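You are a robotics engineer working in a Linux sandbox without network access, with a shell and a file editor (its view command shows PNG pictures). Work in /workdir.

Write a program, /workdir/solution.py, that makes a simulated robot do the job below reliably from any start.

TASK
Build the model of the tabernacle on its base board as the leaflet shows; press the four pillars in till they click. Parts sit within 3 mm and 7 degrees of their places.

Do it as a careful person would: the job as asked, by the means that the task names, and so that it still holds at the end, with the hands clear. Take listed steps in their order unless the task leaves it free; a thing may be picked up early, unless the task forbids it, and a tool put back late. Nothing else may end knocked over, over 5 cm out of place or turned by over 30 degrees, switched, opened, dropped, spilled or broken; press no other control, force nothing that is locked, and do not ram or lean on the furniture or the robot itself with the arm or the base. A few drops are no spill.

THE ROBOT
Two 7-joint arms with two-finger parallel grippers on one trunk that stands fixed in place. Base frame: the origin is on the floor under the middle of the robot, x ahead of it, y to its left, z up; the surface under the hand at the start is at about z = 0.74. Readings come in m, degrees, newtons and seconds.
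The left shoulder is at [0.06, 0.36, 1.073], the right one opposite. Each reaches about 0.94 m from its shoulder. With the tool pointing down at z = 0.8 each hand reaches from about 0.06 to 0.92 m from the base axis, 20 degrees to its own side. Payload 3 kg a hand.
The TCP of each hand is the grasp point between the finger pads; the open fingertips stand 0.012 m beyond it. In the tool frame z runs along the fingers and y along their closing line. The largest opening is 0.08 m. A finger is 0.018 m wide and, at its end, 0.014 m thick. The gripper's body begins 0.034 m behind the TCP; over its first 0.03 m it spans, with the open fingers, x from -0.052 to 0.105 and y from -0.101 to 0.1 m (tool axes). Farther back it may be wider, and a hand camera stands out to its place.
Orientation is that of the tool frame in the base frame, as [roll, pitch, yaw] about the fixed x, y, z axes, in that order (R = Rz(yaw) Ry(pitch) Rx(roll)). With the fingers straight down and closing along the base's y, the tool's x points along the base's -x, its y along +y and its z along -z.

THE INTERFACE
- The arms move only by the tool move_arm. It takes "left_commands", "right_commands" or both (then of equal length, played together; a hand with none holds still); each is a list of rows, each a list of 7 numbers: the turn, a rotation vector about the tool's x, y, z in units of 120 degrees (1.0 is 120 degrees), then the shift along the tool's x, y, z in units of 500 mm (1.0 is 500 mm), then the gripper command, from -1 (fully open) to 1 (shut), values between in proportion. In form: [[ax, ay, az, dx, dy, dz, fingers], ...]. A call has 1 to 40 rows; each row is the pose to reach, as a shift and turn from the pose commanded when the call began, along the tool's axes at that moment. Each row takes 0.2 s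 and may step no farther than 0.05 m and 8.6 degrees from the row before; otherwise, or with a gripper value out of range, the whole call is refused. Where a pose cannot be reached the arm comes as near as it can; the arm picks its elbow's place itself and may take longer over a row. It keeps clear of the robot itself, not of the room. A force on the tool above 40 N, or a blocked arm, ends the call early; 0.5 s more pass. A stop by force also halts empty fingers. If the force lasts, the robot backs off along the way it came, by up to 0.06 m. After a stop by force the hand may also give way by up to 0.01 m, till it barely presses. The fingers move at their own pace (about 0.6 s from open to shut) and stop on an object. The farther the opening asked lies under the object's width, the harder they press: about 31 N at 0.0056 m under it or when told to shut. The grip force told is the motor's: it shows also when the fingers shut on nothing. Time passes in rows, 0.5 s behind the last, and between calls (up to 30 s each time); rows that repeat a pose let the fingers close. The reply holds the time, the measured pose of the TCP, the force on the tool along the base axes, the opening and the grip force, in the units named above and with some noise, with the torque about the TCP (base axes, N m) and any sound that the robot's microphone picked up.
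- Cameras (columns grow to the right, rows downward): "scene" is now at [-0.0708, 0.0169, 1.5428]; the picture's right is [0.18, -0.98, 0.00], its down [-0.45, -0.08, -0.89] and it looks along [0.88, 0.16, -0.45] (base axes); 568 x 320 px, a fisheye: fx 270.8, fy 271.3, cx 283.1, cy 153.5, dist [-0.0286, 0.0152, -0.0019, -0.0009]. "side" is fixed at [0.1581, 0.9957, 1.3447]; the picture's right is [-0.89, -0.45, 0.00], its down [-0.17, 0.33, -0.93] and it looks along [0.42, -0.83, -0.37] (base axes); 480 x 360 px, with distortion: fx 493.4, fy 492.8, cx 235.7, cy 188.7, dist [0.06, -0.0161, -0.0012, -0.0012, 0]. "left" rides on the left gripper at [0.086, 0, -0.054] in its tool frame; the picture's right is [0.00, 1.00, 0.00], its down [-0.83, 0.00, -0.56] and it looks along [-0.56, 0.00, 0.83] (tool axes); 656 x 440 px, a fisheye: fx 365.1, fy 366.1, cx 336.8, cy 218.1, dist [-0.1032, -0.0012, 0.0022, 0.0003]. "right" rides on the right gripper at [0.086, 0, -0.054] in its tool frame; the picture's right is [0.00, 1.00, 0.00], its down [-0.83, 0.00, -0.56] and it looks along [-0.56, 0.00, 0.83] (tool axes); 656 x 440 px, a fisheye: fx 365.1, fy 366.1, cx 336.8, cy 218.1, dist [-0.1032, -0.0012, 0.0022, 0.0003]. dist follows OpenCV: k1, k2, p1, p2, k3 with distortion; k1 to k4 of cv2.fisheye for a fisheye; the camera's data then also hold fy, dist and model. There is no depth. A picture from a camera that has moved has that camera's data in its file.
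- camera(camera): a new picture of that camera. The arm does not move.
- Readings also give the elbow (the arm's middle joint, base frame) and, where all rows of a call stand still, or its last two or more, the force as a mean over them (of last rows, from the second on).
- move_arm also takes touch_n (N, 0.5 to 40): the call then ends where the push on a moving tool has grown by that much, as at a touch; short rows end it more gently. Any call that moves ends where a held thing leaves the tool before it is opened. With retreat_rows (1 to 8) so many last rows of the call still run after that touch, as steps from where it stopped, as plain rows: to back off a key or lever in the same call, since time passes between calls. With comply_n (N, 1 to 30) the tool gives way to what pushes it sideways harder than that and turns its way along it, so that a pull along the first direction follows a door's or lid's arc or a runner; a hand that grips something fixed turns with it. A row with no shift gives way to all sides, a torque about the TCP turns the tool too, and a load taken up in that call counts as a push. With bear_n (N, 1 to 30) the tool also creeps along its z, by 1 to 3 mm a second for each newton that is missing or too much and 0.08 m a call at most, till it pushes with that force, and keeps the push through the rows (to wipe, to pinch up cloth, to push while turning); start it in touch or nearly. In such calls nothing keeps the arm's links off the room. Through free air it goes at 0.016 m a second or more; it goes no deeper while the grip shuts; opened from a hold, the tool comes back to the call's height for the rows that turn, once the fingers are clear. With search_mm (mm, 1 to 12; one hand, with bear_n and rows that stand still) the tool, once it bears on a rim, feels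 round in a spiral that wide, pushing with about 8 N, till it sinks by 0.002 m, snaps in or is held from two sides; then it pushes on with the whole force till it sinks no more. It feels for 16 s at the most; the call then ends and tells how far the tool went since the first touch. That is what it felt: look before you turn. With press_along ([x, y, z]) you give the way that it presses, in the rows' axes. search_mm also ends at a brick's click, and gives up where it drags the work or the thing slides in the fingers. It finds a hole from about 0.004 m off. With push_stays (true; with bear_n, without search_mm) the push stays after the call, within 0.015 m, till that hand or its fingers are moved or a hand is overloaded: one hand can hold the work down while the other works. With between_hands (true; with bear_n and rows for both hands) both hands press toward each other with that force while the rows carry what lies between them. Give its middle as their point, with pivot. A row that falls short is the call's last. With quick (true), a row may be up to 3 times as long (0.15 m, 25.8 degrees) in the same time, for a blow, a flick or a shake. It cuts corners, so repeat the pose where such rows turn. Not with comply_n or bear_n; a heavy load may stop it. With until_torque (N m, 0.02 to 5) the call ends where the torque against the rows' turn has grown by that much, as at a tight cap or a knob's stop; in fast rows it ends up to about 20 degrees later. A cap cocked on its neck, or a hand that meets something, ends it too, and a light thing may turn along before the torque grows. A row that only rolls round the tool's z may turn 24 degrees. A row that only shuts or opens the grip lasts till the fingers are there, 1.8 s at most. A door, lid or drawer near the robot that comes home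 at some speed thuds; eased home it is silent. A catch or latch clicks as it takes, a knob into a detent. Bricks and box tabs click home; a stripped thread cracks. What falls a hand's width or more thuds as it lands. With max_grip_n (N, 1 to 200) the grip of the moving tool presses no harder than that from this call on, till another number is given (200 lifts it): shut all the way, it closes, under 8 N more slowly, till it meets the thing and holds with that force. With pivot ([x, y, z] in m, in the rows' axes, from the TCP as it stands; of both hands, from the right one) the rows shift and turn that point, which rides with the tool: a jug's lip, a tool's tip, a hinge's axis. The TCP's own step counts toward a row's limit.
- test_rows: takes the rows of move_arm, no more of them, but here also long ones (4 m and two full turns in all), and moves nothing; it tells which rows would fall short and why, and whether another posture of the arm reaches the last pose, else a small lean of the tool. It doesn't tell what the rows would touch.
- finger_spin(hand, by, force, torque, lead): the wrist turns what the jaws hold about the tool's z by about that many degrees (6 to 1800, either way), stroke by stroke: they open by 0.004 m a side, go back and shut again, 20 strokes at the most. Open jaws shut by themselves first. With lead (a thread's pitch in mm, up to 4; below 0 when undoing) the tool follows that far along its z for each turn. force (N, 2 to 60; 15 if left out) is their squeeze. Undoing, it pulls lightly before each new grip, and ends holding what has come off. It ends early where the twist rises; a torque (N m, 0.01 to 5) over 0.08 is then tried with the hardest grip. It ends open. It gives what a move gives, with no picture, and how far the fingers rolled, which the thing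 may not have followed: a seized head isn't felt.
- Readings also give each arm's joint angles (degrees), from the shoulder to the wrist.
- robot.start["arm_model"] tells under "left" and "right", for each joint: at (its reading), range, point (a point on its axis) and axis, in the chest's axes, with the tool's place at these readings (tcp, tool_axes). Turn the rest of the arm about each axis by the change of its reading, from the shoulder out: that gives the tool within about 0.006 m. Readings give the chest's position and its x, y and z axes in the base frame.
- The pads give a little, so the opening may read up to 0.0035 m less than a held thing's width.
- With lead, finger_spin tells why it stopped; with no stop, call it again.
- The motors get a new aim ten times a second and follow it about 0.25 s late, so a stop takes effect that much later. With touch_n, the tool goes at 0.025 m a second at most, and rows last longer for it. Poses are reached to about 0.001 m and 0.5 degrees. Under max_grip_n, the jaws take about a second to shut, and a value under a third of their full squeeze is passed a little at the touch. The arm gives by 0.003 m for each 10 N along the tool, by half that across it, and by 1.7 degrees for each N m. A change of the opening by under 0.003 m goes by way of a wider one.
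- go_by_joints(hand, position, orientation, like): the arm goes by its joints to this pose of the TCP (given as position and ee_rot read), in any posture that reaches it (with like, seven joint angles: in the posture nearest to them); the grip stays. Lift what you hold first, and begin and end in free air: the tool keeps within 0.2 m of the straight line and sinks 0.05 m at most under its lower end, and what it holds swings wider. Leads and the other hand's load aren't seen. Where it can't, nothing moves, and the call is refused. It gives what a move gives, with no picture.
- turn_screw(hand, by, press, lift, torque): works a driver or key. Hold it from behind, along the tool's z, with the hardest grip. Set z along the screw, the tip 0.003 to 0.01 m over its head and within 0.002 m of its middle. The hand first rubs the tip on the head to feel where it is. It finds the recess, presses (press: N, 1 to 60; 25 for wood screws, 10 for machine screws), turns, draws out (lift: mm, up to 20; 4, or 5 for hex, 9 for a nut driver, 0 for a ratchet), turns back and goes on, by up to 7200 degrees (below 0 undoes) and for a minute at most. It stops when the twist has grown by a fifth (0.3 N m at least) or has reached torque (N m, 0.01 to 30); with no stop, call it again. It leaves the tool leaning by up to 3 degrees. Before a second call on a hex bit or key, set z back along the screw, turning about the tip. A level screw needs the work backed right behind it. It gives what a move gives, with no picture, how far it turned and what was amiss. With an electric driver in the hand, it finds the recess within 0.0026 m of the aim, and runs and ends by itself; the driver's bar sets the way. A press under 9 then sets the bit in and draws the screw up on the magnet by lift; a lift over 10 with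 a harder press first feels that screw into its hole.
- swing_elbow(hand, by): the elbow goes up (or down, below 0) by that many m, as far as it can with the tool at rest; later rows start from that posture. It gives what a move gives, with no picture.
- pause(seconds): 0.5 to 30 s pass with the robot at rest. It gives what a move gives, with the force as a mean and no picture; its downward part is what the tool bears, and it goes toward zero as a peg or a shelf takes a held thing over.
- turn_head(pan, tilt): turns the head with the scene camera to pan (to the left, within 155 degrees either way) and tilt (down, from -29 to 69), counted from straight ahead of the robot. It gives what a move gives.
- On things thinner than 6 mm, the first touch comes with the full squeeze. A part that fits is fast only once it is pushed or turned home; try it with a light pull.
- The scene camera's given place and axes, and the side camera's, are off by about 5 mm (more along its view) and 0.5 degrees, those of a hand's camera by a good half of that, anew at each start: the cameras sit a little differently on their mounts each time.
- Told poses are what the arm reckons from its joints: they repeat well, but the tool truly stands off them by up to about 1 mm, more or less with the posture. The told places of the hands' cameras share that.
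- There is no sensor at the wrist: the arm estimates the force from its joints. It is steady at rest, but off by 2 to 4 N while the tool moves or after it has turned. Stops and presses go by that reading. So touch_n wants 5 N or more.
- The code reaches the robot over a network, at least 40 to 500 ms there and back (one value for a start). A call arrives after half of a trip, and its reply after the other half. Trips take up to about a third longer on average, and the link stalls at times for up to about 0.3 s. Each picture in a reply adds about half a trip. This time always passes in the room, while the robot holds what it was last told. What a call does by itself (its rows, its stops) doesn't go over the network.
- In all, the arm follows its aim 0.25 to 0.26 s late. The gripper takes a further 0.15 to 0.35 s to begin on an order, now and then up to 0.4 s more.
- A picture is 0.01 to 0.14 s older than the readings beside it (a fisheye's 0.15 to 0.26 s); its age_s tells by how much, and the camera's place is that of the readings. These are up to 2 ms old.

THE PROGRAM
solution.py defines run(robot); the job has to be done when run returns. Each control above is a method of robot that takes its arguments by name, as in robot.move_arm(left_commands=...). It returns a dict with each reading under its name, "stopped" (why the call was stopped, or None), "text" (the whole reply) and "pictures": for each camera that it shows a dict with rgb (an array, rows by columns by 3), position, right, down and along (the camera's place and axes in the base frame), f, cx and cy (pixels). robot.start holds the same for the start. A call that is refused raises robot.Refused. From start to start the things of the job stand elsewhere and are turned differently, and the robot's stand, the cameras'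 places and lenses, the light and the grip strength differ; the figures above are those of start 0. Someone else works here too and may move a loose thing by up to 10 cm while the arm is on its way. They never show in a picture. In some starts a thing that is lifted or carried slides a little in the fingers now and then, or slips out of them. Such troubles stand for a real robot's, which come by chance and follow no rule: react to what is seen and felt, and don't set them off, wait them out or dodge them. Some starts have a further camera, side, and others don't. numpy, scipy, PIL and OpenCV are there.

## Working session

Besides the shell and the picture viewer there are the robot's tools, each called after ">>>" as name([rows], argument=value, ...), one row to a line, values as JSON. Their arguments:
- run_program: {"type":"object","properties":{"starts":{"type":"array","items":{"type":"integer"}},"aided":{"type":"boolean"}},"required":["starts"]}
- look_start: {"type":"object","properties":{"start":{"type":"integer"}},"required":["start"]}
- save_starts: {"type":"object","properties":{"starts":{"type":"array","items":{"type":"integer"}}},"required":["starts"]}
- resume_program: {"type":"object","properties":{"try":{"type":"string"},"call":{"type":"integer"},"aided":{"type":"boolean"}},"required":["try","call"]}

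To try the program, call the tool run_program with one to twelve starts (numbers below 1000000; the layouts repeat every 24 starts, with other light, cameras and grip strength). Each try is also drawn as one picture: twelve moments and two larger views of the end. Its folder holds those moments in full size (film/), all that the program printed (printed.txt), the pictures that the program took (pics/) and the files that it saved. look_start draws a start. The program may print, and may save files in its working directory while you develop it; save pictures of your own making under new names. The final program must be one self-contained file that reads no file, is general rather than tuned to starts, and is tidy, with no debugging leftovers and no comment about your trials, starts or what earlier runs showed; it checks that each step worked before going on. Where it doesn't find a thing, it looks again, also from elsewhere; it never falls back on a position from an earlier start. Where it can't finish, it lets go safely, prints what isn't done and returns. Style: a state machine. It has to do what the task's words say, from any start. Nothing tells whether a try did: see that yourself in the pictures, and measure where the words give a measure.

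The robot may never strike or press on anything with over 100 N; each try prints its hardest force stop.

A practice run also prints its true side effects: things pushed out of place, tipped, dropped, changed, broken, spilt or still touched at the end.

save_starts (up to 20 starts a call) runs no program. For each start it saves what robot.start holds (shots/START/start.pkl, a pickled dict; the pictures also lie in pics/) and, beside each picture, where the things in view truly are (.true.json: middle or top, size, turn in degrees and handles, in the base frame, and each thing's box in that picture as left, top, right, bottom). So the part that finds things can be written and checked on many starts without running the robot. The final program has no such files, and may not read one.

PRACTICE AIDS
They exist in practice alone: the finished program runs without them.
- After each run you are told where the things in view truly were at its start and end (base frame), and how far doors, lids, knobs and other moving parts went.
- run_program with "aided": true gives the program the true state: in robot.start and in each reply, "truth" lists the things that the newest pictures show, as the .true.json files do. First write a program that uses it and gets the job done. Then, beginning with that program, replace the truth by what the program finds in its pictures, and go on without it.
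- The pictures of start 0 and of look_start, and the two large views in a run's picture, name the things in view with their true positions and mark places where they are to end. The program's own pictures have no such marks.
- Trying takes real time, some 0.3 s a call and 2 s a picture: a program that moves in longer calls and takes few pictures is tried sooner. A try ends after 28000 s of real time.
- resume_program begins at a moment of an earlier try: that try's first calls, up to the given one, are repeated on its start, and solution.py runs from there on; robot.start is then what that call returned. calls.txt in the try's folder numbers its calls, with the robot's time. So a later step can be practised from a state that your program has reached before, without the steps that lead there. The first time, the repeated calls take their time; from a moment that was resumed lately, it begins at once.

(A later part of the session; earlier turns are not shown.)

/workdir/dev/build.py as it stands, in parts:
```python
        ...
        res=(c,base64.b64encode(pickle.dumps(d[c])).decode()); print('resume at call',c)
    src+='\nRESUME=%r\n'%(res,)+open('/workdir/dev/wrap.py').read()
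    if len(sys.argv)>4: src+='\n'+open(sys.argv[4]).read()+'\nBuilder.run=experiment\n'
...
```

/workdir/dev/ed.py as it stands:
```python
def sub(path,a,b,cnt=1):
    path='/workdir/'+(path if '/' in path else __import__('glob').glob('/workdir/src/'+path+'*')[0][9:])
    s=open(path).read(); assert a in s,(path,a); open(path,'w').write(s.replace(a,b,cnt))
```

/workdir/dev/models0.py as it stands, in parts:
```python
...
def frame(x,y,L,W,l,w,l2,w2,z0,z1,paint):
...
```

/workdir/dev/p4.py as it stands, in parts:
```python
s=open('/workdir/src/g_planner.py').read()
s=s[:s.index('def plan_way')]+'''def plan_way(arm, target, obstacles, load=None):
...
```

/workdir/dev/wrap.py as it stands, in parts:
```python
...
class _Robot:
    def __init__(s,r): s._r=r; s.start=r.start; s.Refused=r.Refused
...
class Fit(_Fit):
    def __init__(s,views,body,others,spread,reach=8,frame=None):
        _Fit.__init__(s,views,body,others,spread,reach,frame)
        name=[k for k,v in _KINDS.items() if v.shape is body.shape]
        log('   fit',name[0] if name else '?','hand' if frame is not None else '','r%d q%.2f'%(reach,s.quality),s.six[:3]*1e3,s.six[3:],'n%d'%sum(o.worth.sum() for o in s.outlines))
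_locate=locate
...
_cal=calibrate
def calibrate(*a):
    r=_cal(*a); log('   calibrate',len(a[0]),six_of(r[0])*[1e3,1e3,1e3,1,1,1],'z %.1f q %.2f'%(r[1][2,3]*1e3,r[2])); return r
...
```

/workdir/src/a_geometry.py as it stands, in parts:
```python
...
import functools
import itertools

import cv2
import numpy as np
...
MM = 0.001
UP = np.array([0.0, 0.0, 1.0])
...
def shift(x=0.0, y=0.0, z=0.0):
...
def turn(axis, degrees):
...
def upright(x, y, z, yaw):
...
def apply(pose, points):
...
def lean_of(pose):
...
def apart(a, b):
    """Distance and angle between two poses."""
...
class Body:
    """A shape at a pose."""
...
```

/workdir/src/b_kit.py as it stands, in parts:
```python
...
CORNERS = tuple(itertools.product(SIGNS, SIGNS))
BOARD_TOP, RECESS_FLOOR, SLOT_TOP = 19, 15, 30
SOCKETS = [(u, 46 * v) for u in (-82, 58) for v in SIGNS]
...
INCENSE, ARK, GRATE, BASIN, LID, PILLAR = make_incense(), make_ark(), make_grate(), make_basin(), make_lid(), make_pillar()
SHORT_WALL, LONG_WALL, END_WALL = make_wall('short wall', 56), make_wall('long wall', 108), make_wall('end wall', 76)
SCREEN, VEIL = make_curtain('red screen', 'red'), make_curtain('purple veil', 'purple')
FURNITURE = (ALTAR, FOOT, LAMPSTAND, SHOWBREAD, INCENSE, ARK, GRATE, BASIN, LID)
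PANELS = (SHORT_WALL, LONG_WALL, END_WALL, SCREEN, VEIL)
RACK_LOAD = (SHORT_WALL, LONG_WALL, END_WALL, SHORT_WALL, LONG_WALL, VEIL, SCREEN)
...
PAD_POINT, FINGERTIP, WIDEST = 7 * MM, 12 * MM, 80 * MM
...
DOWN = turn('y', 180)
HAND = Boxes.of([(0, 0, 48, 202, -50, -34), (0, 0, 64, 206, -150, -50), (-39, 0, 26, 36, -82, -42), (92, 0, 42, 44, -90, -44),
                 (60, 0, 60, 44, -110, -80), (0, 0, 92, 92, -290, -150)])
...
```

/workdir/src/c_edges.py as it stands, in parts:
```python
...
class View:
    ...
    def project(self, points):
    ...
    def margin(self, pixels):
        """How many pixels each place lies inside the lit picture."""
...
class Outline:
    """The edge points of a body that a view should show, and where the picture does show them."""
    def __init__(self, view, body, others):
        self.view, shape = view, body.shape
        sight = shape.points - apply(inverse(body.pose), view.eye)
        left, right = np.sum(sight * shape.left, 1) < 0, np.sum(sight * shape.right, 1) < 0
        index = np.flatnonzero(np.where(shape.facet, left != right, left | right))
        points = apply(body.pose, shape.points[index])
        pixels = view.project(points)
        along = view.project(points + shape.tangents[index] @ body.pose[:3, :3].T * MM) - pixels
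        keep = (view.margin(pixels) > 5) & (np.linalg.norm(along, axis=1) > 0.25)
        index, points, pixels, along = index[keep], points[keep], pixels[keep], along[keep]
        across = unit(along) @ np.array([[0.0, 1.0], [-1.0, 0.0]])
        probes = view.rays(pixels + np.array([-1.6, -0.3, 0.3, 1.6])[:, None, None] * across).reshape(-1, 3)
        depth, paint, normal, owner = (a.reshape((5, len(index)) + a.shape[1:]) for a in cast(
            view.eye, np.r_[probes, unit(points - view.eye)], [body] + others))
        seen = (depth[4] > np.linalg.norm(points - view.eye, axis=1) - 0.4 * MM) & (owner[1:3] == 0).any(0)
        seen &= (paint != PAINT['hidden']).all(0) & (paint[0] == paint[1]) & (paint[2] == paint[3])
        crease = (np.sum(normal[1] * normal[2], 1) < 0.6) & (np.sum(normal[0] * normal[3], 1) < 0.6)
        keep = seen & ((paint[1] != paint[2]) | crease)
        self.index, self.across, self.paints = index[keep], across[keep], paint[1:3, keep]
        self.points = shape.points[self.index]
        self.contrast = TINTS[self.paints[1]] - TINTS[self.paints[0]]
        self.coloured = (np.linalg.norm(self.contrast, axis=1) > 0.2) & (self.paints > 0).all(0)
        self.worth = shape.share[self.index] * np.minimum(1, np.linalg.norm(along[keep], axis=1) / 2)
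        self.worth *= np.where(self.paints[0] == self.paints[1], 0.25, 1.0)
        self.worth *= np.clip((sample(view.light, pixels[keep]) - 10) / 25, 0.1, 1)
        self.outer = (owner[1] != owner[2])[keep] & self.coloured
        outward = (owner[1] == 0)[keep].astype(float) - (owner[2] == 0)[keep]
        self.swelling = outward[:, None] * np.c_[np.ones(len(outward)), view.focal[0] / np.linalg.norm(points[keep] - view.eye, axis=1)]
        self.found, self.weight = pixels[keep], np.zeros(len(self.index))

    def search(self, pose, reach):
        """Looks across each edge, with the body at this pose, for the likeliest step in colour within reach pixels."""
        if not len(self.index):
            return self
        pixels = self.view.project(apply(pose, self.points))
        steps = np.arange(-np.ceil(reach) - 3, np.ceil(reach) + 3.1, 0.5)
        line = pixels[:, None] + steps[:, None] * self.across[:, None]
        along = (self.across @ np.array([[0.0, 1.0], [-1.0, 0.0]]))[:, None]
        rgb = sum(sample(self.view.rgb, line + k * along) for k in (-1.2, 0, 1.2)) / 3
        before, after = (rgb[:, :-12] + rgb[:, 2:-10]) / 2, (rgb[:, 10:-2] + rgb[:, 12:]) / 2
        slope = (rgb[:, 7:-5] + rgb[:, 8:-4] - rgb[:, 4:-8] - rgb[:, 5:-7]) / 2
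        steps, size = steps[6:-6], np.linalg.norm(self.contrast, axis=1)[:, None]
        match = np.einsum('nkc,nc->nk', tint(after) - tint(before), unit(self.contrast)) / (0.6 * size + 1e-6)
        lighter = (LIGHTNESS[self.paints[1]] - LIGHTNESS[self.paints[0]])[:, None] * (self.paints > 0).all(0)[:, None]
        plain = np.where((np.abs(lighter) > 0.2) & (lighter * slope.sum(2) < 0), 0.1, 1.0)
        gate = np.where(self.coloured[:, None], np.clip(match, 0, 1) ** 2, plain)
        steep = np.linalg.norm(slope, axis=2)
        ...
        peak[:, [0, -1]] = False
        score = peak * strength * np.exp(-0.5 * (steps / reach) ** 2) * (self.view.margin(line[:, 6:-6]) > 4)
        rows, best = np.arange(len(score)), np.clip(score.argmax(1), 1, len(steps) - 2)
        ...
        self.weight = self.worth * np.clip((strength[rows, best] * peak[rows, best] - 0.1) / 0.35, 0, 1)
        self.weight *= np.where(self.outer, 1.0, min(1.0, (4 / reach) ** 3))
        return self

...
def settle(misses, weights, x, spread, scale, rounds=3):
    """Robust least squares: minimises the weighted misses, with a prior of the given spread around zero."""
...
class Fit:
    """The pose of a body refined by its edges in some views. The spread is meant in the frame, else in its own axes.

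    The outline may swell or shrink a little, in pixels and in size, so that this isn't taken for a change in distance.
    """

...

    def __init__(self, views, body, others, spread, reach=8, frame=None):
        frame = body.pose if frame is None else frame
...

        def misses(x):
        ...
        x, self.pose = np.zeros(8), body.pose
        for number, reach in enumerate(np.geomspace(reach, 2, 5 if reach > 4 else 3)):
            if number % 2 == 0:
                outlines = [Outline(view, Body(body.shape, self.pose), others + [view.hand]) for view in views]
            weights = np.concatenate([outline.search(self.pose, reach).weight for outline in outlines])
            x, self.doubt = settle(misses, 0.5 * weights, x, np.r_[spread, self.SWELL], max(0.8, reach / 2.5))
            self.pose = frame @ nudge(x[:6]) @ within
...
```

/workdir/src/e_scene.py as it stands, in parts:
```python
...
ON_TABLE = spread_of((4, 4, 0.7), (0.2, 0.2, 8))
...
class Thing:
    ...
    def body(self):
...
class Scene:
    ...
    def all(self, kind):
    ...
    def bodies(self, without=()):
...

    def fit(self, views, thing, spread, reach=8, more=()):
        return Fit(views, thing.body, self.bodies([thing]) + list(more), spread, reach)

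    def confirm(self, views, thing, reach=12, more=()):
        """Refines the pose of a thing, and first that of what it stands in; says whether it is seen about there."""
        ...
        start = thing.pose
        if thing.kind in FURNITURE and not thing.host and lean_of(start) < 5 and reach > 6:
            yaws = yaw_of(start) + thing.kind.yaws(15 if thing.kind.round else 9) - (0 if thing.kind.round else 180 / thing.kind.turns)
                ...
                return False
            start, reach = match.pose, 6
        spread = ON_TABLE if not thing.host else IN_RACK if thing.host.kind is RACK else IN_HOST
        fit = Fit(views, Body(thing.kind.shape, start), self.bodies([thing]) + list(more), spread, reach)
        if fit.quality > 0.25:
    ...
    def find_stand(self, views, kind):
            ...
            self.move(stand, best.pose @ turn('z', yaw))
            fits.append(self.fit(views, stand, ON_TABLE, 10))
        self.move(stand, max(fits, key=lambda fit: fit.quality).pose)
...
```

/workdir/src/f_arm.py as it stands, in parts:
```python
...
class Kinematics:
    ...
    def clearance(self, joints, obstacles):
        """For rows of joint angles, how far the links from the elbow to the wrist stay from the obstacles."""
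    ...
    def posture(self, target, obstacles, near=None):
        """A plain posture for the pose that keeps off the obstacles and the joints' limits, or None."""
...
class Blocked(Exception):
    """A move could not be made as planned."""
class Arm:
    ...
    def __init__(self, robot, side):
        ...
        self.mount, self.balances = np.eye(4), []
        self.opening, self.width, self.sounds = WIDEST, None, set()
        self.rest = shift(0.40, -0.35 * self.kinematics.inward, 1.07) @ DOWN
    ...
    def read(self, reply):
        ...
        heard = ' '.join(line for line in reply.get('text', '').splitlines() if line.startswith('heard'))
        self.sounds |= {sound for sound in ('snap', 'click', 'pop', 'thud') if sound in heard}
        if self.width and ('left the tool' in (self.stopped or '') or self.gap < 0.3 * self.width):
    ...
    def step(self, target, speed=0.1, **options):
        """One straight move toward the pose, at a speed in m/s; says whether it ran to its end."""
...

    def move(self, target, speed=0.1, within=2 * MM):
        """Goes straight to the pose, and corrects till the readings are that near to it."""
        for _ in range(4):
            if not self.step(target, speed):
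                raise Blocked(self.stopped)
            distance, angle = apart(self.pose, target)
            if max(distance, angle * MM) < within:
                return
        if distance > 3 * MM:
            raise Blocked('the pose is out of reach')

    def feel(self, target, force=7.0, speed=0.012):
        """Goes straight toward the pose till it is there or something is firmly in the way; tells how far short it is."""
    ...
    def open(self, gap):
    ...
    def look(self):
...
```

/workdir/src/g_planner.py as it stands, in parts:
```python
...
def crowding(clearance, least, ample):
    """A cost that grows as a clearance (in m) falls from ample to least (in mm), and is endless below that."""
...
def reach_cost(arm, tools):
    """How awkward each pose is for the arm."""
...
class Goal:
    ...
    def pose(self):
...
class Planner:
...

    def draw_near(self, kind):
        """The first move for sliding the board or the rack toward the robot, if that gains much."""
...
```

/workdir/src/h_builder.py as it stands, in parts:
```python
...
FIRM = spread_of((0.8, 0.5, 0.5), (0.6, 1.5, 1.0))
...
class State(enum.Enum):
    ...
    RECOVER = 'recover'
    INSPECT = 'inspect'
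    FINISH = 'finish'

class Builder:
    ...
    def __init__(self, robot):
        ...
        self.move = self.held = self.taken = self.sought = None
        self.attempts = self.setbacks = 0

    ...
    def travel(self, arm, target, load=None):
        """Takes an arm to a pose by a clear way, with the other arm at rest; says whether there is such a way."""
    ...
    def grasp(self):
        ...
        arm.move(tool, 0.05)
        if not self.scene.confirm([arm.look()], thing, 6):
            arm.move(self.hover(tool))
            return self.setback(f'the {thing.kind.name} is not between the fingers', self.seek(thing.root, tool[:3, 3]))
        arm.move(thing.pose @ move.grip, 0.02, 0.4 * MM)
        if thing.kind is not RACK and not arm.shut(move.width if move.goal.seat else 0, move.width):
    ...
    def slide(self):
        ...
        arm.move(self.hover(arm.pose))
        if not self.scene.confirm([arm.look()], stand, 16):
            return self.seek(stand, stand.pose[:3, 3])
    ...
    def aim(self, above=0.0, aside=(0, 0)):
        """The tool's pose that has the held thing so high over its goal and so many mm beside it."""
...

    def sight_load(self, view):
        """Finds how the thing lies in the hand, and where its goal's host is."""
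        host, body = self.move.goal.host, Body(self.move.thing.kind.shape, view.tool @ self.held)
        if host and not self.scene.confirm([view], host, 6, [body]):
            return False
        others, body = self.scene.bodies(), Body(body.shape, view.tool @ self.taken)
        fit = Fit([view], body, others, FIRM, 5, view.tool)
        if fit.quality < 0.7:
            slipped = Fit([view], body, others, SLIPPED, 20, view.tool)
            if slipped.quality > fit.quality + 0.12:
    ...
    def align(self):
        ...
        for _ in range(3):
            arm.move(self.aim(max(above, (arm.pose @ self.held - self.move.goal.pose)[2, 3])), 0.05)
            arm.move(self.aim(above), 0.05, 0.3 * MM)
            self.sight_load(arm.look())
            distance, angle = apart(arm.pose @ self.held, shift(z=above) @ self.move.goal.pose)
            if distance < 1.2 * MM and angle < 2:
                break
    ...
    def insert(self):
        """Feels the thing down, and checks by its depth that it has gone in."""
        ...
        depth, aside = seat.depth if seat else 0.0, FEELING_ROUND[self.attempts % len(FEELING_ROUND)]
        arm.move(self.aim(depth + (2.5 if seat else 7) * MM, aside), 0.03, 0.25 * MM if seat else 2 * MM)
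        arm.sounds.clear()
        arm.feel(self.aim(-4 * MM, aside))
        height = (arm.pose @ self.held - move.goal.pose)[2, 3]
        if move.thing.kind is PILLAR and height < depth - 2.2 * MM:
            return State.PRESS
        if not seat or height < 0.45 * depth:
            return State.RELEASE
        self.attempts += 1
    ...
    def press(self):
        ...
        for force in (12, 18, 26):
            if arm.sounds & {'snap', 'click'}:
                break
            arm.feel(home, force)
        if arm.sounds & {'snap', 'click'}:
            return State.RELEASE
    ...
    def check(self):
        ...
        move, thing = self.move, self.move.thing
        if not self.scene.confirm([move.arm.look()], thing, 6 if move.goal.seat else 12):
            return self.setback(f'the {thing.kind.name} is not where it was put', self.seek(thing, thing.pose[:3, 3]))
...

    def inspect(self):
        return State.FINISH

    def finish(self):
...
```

```bash
cd /workdir && export OMP_NUM_THREADS=1 OPENBLAS_NUM_THREADS=1
cat > dev/p5.py <<'E'
import sys; sys.path.insert(0,'dev')
from ed import sub
# reach in mm
sub('c','''        outward = (owner[1] == 0)[keep].astype(float) - (owner[2] == 0)[keep]
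        self.swelling = outward[:, None] * np.c_[np.ones(len(outward)), view.focal[0] / np.linalg.norm(points[keep] - view.eye, axis=1)]
''','''        self.scale = view.focal[0] / np.linalg.norm(points[keep] - view.eye, axis=1)
        outward = (owner[1] == 0)[keep].astype(float) - (owner[2] == 0)[keep]
        self.swelling = np.c_[outward, outward * self.scale]
''')
sub('c','''        """Looks across each edge, with the body at this pose, for the likeliest step in colour within reach pixels."""
        if not len(self.index):
            return self
        pixels = self.view.project(apply(pose, self.points))
        steps = np.arange(-np.ceil(reach) - 3, np.ceil(reach) + 3.1, 0.5)''','''        """Looks across each edge, with the body at this pose, for the likeliest step in colour within reach pixels."""
        self.reach = reach = np.broadcast_to(reach, len(self.index))
        if not len(self.index):
            return self
        pixels = self.view.project(apply(pose, self.points))
        steps = np.arange(-np.ceil(reach.max()) - 3, np.ceil(reach.max()) + 3.1, 0.5)''')
sub('c','''        score = peak * strength * np.exp(-0.5 * (steps / reach) ** 2) * (self.view.margin(line[:, 6:-6]) > 4)''','''        peak &= (np.abs(steps) < reach[:, None] + 0.5) & (self.view.margin(line[:, 6:-6]) > 4)
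        score = peak * strength * np.exp(-0.5 * (steps / reach[:, None]) ** 2)''')
sub('c','np.where(self.outer, 1.0, min(1.0, (4 / reach) ** 3))','np.where(self.outer, 1.0, np.minimum(1.0, (4 / reach) ** 3))')
sub('c','''    """The pose of a body refined by its edges in some views. The spread is meant in the frame, else in its own axes.

    The outline may swell or shrink a little, in pixels and in size, so that this isn't taken for a change in distance.
    """''','''    """The pose of a body refined by the edges that some views show within reach mm of its own.

    The spread is meant in the frame, else in the body's axes. The outline may swell or shrink a little, in pixels
    and in size, so that this isn't taken for a change in distance.
    """''')
sub('c','def __init__(self, views, body, others, spread, reach=8, frame=None):','def __init__(self, views, body, others, spread, reach, frame=None):')
sub('c','''        for number, reach in enumerate(np.geomspace(reach, 2, 5 if reach > 4 else 3)):
            if number % 2 == 0:
                outlines = [Outline(view, Body(body.shape, self.pose), others + [view.hand]) for view in views]
            weights = np.concatenate([outline.search(self.pose, reach).weight for outline in outlines])
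            x, self.doubt = settle(misses, 0.5 * weights, x, np.r_[spread, self.SWELL], max(0.8, reach / 2.5))''','''        for number, power in enumerate(np.linspace(1, 0, 5)):
            if number % 2 == 0:
                outlines = [Outline(view, Body(body.shape, self.pose), others + [view.hand]) for view in views]
            for outline in outlines:
                outline.search(self.pose, 2 * np.clip(reach * MM * outline.scale / 2, 2, 20) ** power)
            weights, reaches = (np.concatenate([getattr(o, name) for o in outlines]) for name in ('weight', 'reach'))
            x, self.doubt = settle(misses, 0.5 * weights, x, np.r_[spread, self.SWELL], reaches / 2.5)''')
sub('c','''def calibrate(''','''def best_fit(views, body, others, spread, reach, frame=None):
    """A fit within that reach; if it is poor, the best of it and of fits with other reaches."""
    best = Fit(views, body, others, spread, reach, frame)
    for factor in (0.5, 1.8):
        if best.quality < 0.62:
            other = Fit(views, body, others, spread, factor * reach, frame)
            best = other if other.quality > best.quality + 0.03 else best
    return best


def calibrate(''')
sub('e','''    def fit(self, views, thing, spread, reach=8, more=()):
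        return Fit(views, thing.body, self.bodies([thing]) + list(more), spread, reach)

    def confirm(self, views, thing, reach=12, more=()):''','''    def confirm(self, views, thing, reach=5, more=()):''')
sub('e','lean_of(start) < 5 and reach > 6:','lean_of(start) < 5 and reach > 3:')
sub('e','start, reach = match.pose, 6','start, reach = match.pose, 2.5')
sub('e','fit = Fit(views, Body(thing.kind.shape, start), self.bodies','fit = best_fit(views, Body(thing.kind.shape, start), self.bodies')
sub('e','fits.append(self.fit(views, stand, ON_TABLE, 10))','fits.append(Fit(views, stand.body, self.bodies([stand]), ON_TABLE, 8))')
sub('h','confirm([arm.look()], thing, 6):','confirm([arm.look()], thing, 2.5):')
sub('h','confirm([arm.look()], stand, 16)','confirm([arm.look()], stand, 7)')
sub('h','confirm([view], host, 6, [body])','confirm([view], host, 2.5, [body])')
sub('h','fit = Fit([view], body, others, FIRM, 5, view.tool)','fit = Fit([view], body, others, FIRM, 1.8, view.tool)')
sub('h','SLIPPED, 20, view.tool)','SLIPPED, 6, view.tool)')
sub('h','thing, 6 if move.goal.seat else 12)','thing, 2.5 if move.goal.seat else 5)')
# positioning on the grid
sub('f','''    def move(self, target, speed=0.1, within=2 * MM):
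        """Goes straight to the pose, and corrects till the readings are that near to it."""
        for _ in range(4):
            if not self.step(target, speed):
                raise Blocked(self.stopped)
            distance, angle = apart(self.pose, target)
            if max(distance, angle * MM) < within:
                return
        if distance > 3 * MM:
            raise Blocked('the pose is out of reach')
''','''    def move(self, target, speed=0.1, point=None):
        """Goes straight to the pose. The arm stands in steps of 1 mm; it tries for the best one for a point of the tool."""
        for within in (2, 2, 2) if point is None else (0.35, 0.5, 0.6, 0.7, 0.8):
            if not self.step(target, speed):
                raise Blocked(self.stopped)
            miss = (self.pose - target)[:3] @ np.r_[np.zeros(3) if point is None else point, 1] / MM
            if max(np.hypot(*miss[:2]), abs(miss[2]) - 0.5, apart(self.pose, target)[1] - 0.5) < within:
                return
        if np.linalg.norm(miss) > 3:
            raise Blocked('the pose is out of reach')
''')
sub('f',"self.opening, self.width, self.sounds = WIDEST, None, set()","self.opening, self.width, self.sounds = WIDEST, None, []")
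sub('f',"self.sounds |= {sound for sound in ('snap', 'click', 'pop', 'thud') if sound in heard}","self.sounds += re.findall('snap|pop', heard.replace('click', 'snap'))")
sub('a','import itertools\n','import itertools\nimport re\n')
sub('h','arm.move(thing.pose @ move.grip, 0.02, 0.4 * MM)','arm.move(thing.pose @ move.grip, 0.02, np.zeros(3))')
sub('h','arm.move(self.aim(above), 0.05, 0.3 * MM)','arm.move(self.aim(above), 0.05)')
sub('h','if distance < 1.2 * MM and angle < 2:','if distance < 2.2 * MM and angle < 2:')
sub('h','''        arm.move(self.aim(depth + (2.5 if seat else 7) * MM, aside), 0.03, 0.25 * MM if seat else 2 * MM)
        arm.sounds.clear()
        arm.feel(self.aim(-4 * MM, aside))
        height = (arm.pose @ self.held - move.goal.pose)[2, 3]
        if move.thing.kind is PILLAR and height < depth - 2.2 * MM:
            return State.PRESS
        if not seat or height < 0.45 * depth:
            return State.RELEASE''','''        arm.move(self.aim(depth + (2.5 if seat else 7) * MM, aside), 0.03, self.lead_point() if seat else None)
        self.heard = len(arm.sounds)
        hung = seat and move.thing.kind in CURTAINS
        arm.feel(shift(z=(depth - 2 * MM if hung else -4 * MM) - self.height()) @ arm.pose)
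        height = self.height()
        if move.thing.kind is PILLAR and height < depth - 2.2 * MM:
            return State.PRESS
        if not seat or height < (depth - 0.8 * MM if hung else 0.45 * depth):
            return State.RELEASE''')
sub('h','''    def sight_load(self, view):''','''    def height(self):
        return (self.move.arm.pose @ self.held - self.move.goal.pose)[2, 3]

    def lead_point(self):
        """The point of the held thing that meets its seat first, in the tool's frame."""
        return apply(self.held, (0, 0, BAR * MM if self.move.thing.kind in CURTAINS else 0))

    def sight_load(self, view):''')
sub('h','max(above, (arm.pose @ self.held - self.move.goal.pose)[2, 3])','max(above, self.height())')
sub('h','''            if arm.sounds & {'snap', 'click'}:
                break
            arm.feel(home, force)
        if arm.sounds & {'snap', 'click'}:''','''            if 'snap' in arm.sounds[self.heard:]:
                break
            arm.feel(home, force)
        if 'snap' in arm.sounds[self.heard:]:''')
sub('h','self.attempts = self.setbacks = 0','self.attempts = self.setbacks = self.heard = 0')
sub('b','BOARD_TOP, RECESS_FLOOR, SLOT_TOP = 19, 15, 30','BOARD_TOP, RECESS_FLOOR, SLOT_TOP, BAR, PIN_TIP = 19, 15, 30, 64, 91.5')
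sub('b','PANELS = (SHORT_WALL, LONG_WALL, END_WALL, SCREEN, VEIL)','CURTAINS = (SCREEN, VEIL)\nPANELS = (SHORT_WALL, LONG_WALL, END_WALL) + CURTAINS')
# secure
sub('h',"    INSPECT = 'inspect'\n","    SECURE = 'secure'\n    INSPECT = 'inspect'\n")
sub('h','''    def inspect(self):
        return State.FINISH
''','''    def poke(self, point, force):
        """Presses straight down on a point with one shut fingertip; tells what is heard meanwhile."""
        arm, tool = self.planner.fingertip_over(point + 4 * MM * UP)
        if not arm or not self.travel(arm, shift(z=0.02) @ tool):
            raise Blocked('no clear way to press')
        arm.open(0.0)
        arm.move(tool, 0.05, np.zeros(3))
        start, heard = arm.pose, len(arm.sounds)
        arm.step(shift(z=-10 * MM) @ start, 0.008, touch_n=force)
        arm.move(shift(z=0.02) @ start, 0.03)
        return arm.sounds[heard:]

    def secure(self):
        """Presses each pillar by its pin, since one was heard to come loose."""
        for pillar in self.scene.all(PILLAR):
            for _ in range(3 if pillar.seat else 0):
                if self.poke(apply(pillar.pose, (0, 0, PIN_TIP * MM)), 6)[-1:] != ['pop']:
                    break
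        for arm in self.arms:
            arm.sounds.clear()
        return State.INSPECT

    def inspect(self):
        if any('pop' in arm.sounds for arm in self.arms):
            return State.SECURE
        return State.FINISH
''')
sub('g','''    def draw_near(self, kind):''','''    def fingertip_over(self, point):
        """The arm and the tool's pose that best have the end of one shut finger at the point."""
        tools = np.array([upright(*point, yaw) @ turn('y', tilt) @ DOWN @ shift(0, 7 * MM, -FINGERTIP)
                          for yaw in range(0, 360, 15) for tilt in (0, -7, 7, -14, 14)])
        obstacles = self.scene.obstacles()
        costs = [reach_cost(arm, tools) + 3 * crowding(HAND.clearance(tools, obstacles), 3, 16) for arm in self.arms]
        for index in np.argsort(costs, axis=None)[:min(30, np.isfinite(costs).sum())]:
            arm, tool = self.arms[index // len(tools)], tools[index % len(tools)]
            if arm.kinematics.posture(tool, obstacles) is not None:
                return arm, tool
        return None, None

    def draw_near(self, kind):''')
sub('dev/wrap.py',"def __init__(s,views,body,others,spread,reach=8,frame=None):","def __init__(s,views,body,others,spread,reach,frame=None):")
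sub('dev/wrap.py',"'r%d q%.2f'%(reach,s.quality),s.six[:3]*1e3,s.six[3:],","'r%.0f q%.2f'%(reach,s.quality),s.six[:3]*1e3,s.six[3:6],")
E
python3 dev/p5.py && python3 dev/build.py dev 019_start4 843
```

```text
resume at call 843
```

>>> resume_program(try="019_start4", call=843, aided=true)

```text
start 4: the program ran to its end; ended at 1177 s after 86 calls; force stops 0; side effects: none; picture: runs/022_start4/film.png
truly, at the start (base frame, m): model base board middle [0.756, -0.157, 0.755], turned -87.0 degrees; model ark middle [0.623, -0.259, 0.752], turned 168.0 degrees; winged ark lid middle [0.603, -0.118, 0.753], turned 15.0 degrees; incense altar middle [0.611, -0.163, 0.757], turned 75.0 degrees; showbread table middle [0.628, -0.008, 0.756], turned 56.0 degrees; seven-branched lampstand middle [0.705, -0.427, 0.764], turned -96.0 degrees; laver foot middle [0.545, 0.126, 0.753], turned 84.0 degrees; laver basin middle [0.842, -0.535, 0.749], turned -110.0 degrees; bronze altar middle [0.804, -0.385, 0.757], turned -13.0 degrees; fire grate middle [0.79, -0.523, 0.754], turned -98.0 degrees; end wall panel middle [0.677, 0.138, 0.783], turned -93.0 degrees; short wall panel middle [0.607, 0.142, 0.783], turned -93.0 degrees; short wall panel middle [0.712, 0.136, 0.783], turned -93.0 degrees; long wall panel middle [0.642, 0.14, 0.783], turned -93.0 degrees; long wall panel middle [0.747, 0.134, 0.783], turned -93.0 degrees; purple veil panel middle [0.782, 0.132, 0.78], turned -93.0 degrees
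truly, at the end (base frame, m): model base board middle [0.756, -0.157, 0.755], turned -87.0 degrees; model ark middle [0.75, -0.03, 0.767], turned 93.0 degrees; winged ark lid middle [0.75, -0.03, 0.786], turned 93.0 degrees; incense altar middle [0.753, -0.105, 0.772], turned 93.0 degrees; showbread table middle [0.776, -0.159, 0.771], turned -87.0 degrees; seven-branched lampstand middle [0.736, -0.162, 0.779], turned -87.0 degrees; bronze altar middle [0.763, -0.305, 0.772], turned 3.0 degrees; fire grate middle [0.764, -0.305, 0.792], turned -87.0 degrees; end wall panel middle [0.747, 0.007, 0.798], turned -177.0 degrees; short wall panel middle [0.796, -0.029, 0.798], turned -87.0 degrees; short wall panel middle [0.704, -0.033, 0.798], turned -88.0 degrees; long wall panel middle [0.801, -0.142, 0.798], turned -87.0 degrees; long wall panel middle [0.709, -0.146, 0.798], turned -88.0 degrees; purple veil panel middle [0.752, -0.075, 0.81], turned -177.0 degrees; red door screen middle [0.758, -0.214, 0.81], turned -178.0 degrees; model pillar middle [0.804, -0.212, 0.805], turned -87.0 degrees
calls 929 sim 1177 s real 117 s open seats 0
```

```bash
cd /workdir && export OMP_NUM_THREADS=1 OPENBLAS_NUM_THREADS=1; python3 dev/lg.py 022_start4 0 1000 f | cut -c1-260; python3 dev/build.py dev
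```

```text
CHOOSE 843 => right red screen seat cost 2.3 slant 10 open 14/22 at [672.1 136.1 746.5] to [757. -215.7 774.8] (0s);
APPROACH 843 |p0 panel rack r5 q0.91 [0.7 1.9 -0.1] [0 0.2 0.1] n385; red screen r5 q0.79 [0 -0.1 -0.3] [0.1 0 0] n124;
GRASP 852 |p1 panel rack r2 q0.90 [0.1 0 -0.1] [0 0 0] n298; red screen r2 q0.77 [0.2 0 -0.2] [-0.1 0 0] n132; shut 13.2 for 14.0;
CARRY 859 |p2 B r2 q0.79 [-2.2 1.4 -0.5] [0 0.1 0.2] n217; red screen hand r2 q0.75 [0.2 1.1 0] [0.4 0 0.2] n122;
ALIGN 865 |p3 B r2 q0.78 [0 0.2 -0.2] [0 0 0] n268; red screen hand r2 q0.67 [-0.1 0.8 0] [0 0 0.3] n77; red screen hand r6 q0.64 [0 0.8 0.9] [0.1 0.9 0.3] n77;
INSERT 869 feel -> [0.1 0.3 10] F [0 -0.3 -0.2] gap 13.2;
RELEASE 872
CHECK 874 |p4 B r2 q0.75 [0.1 0 0.1] [0 0.1 0] n227; red screen r2 q0.79 [0 -0.2 0.1] [-0.1 -0.2 -1.] n119;
CHOOSE 876 => right purple veil seat cost 0.1 slant 5 open 14/36 at [638.2 140.8 745.7] to [751.9 -73.8 774.1] (0s);
APPROACH 876 |p5 panel rack r5 q0.92 [0.1 0.1 0] [0 0 0] n608; purple veil r5 q0.79 [-0.2 0.3 0] [-3.7 0 0] n150;
GRASP 881 |p6 panel rack r2 q0.92 [-0.1 -0.2 0.1] [0 0 0] n595; purple veil r2 q0.77 [0.1 -0.3 -0.1] [-0.3 0 0] n142; shut 13.2 for 14.0;
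CARRY 890 |p7 B r2 q0.73 [0 0 -0.2] [0 0 0] n171; purple veil hand r2 q0.78 [0.7 0.7 0.2] [0 0.3 -0.1] n115;
ALIGN 895 |p8 B r2 q0.64 [-0.1 0.1 0.3] [0 0.1 0] n266; purple veil hand r2 q0.69 [0.1 0.6 0] [0 0.4 0] n81; purple veil hand r6 q0.70 [0.3 0.7 -0.2] [0 0.4 -0.1] n82;
INSERT 899 feel -> [0.9 -0.5 10.8] F [0.3 0 -0.3] gap 13.2;
RELEASE 903
CHECK 905 |p9 B r2 q0.64 [0.3 0 -0.1] [0.1 0 0] n227; purple veil r2 q0.85 [0.5 -0.5 0.1] [0 0.1 -0.2] n118;
CHOOSE 907 => left panel rack SLIDE cost 2.9 slant 0 open 36/58 at [568.3 145.4 741.1] to [710.8 135.3 741.] (0s);
APPROACH 907 |p10 panel rack r5 q0.91 [-1.3 -2.3 0.4] [0 -0.1 -0.3] n283;
GRASP 914 |p11 panel rack r2 q0.92 [-0.1 0.4 0.1] [0 0 0.1] n183;
SLIDE 920 |p12 panel rack r7 q0.93 [-5.9 -0.7 0.2] [0 -0.1 -0.3] n240;
CHOOSE 926
INSPECT 926
FINISH 926
```

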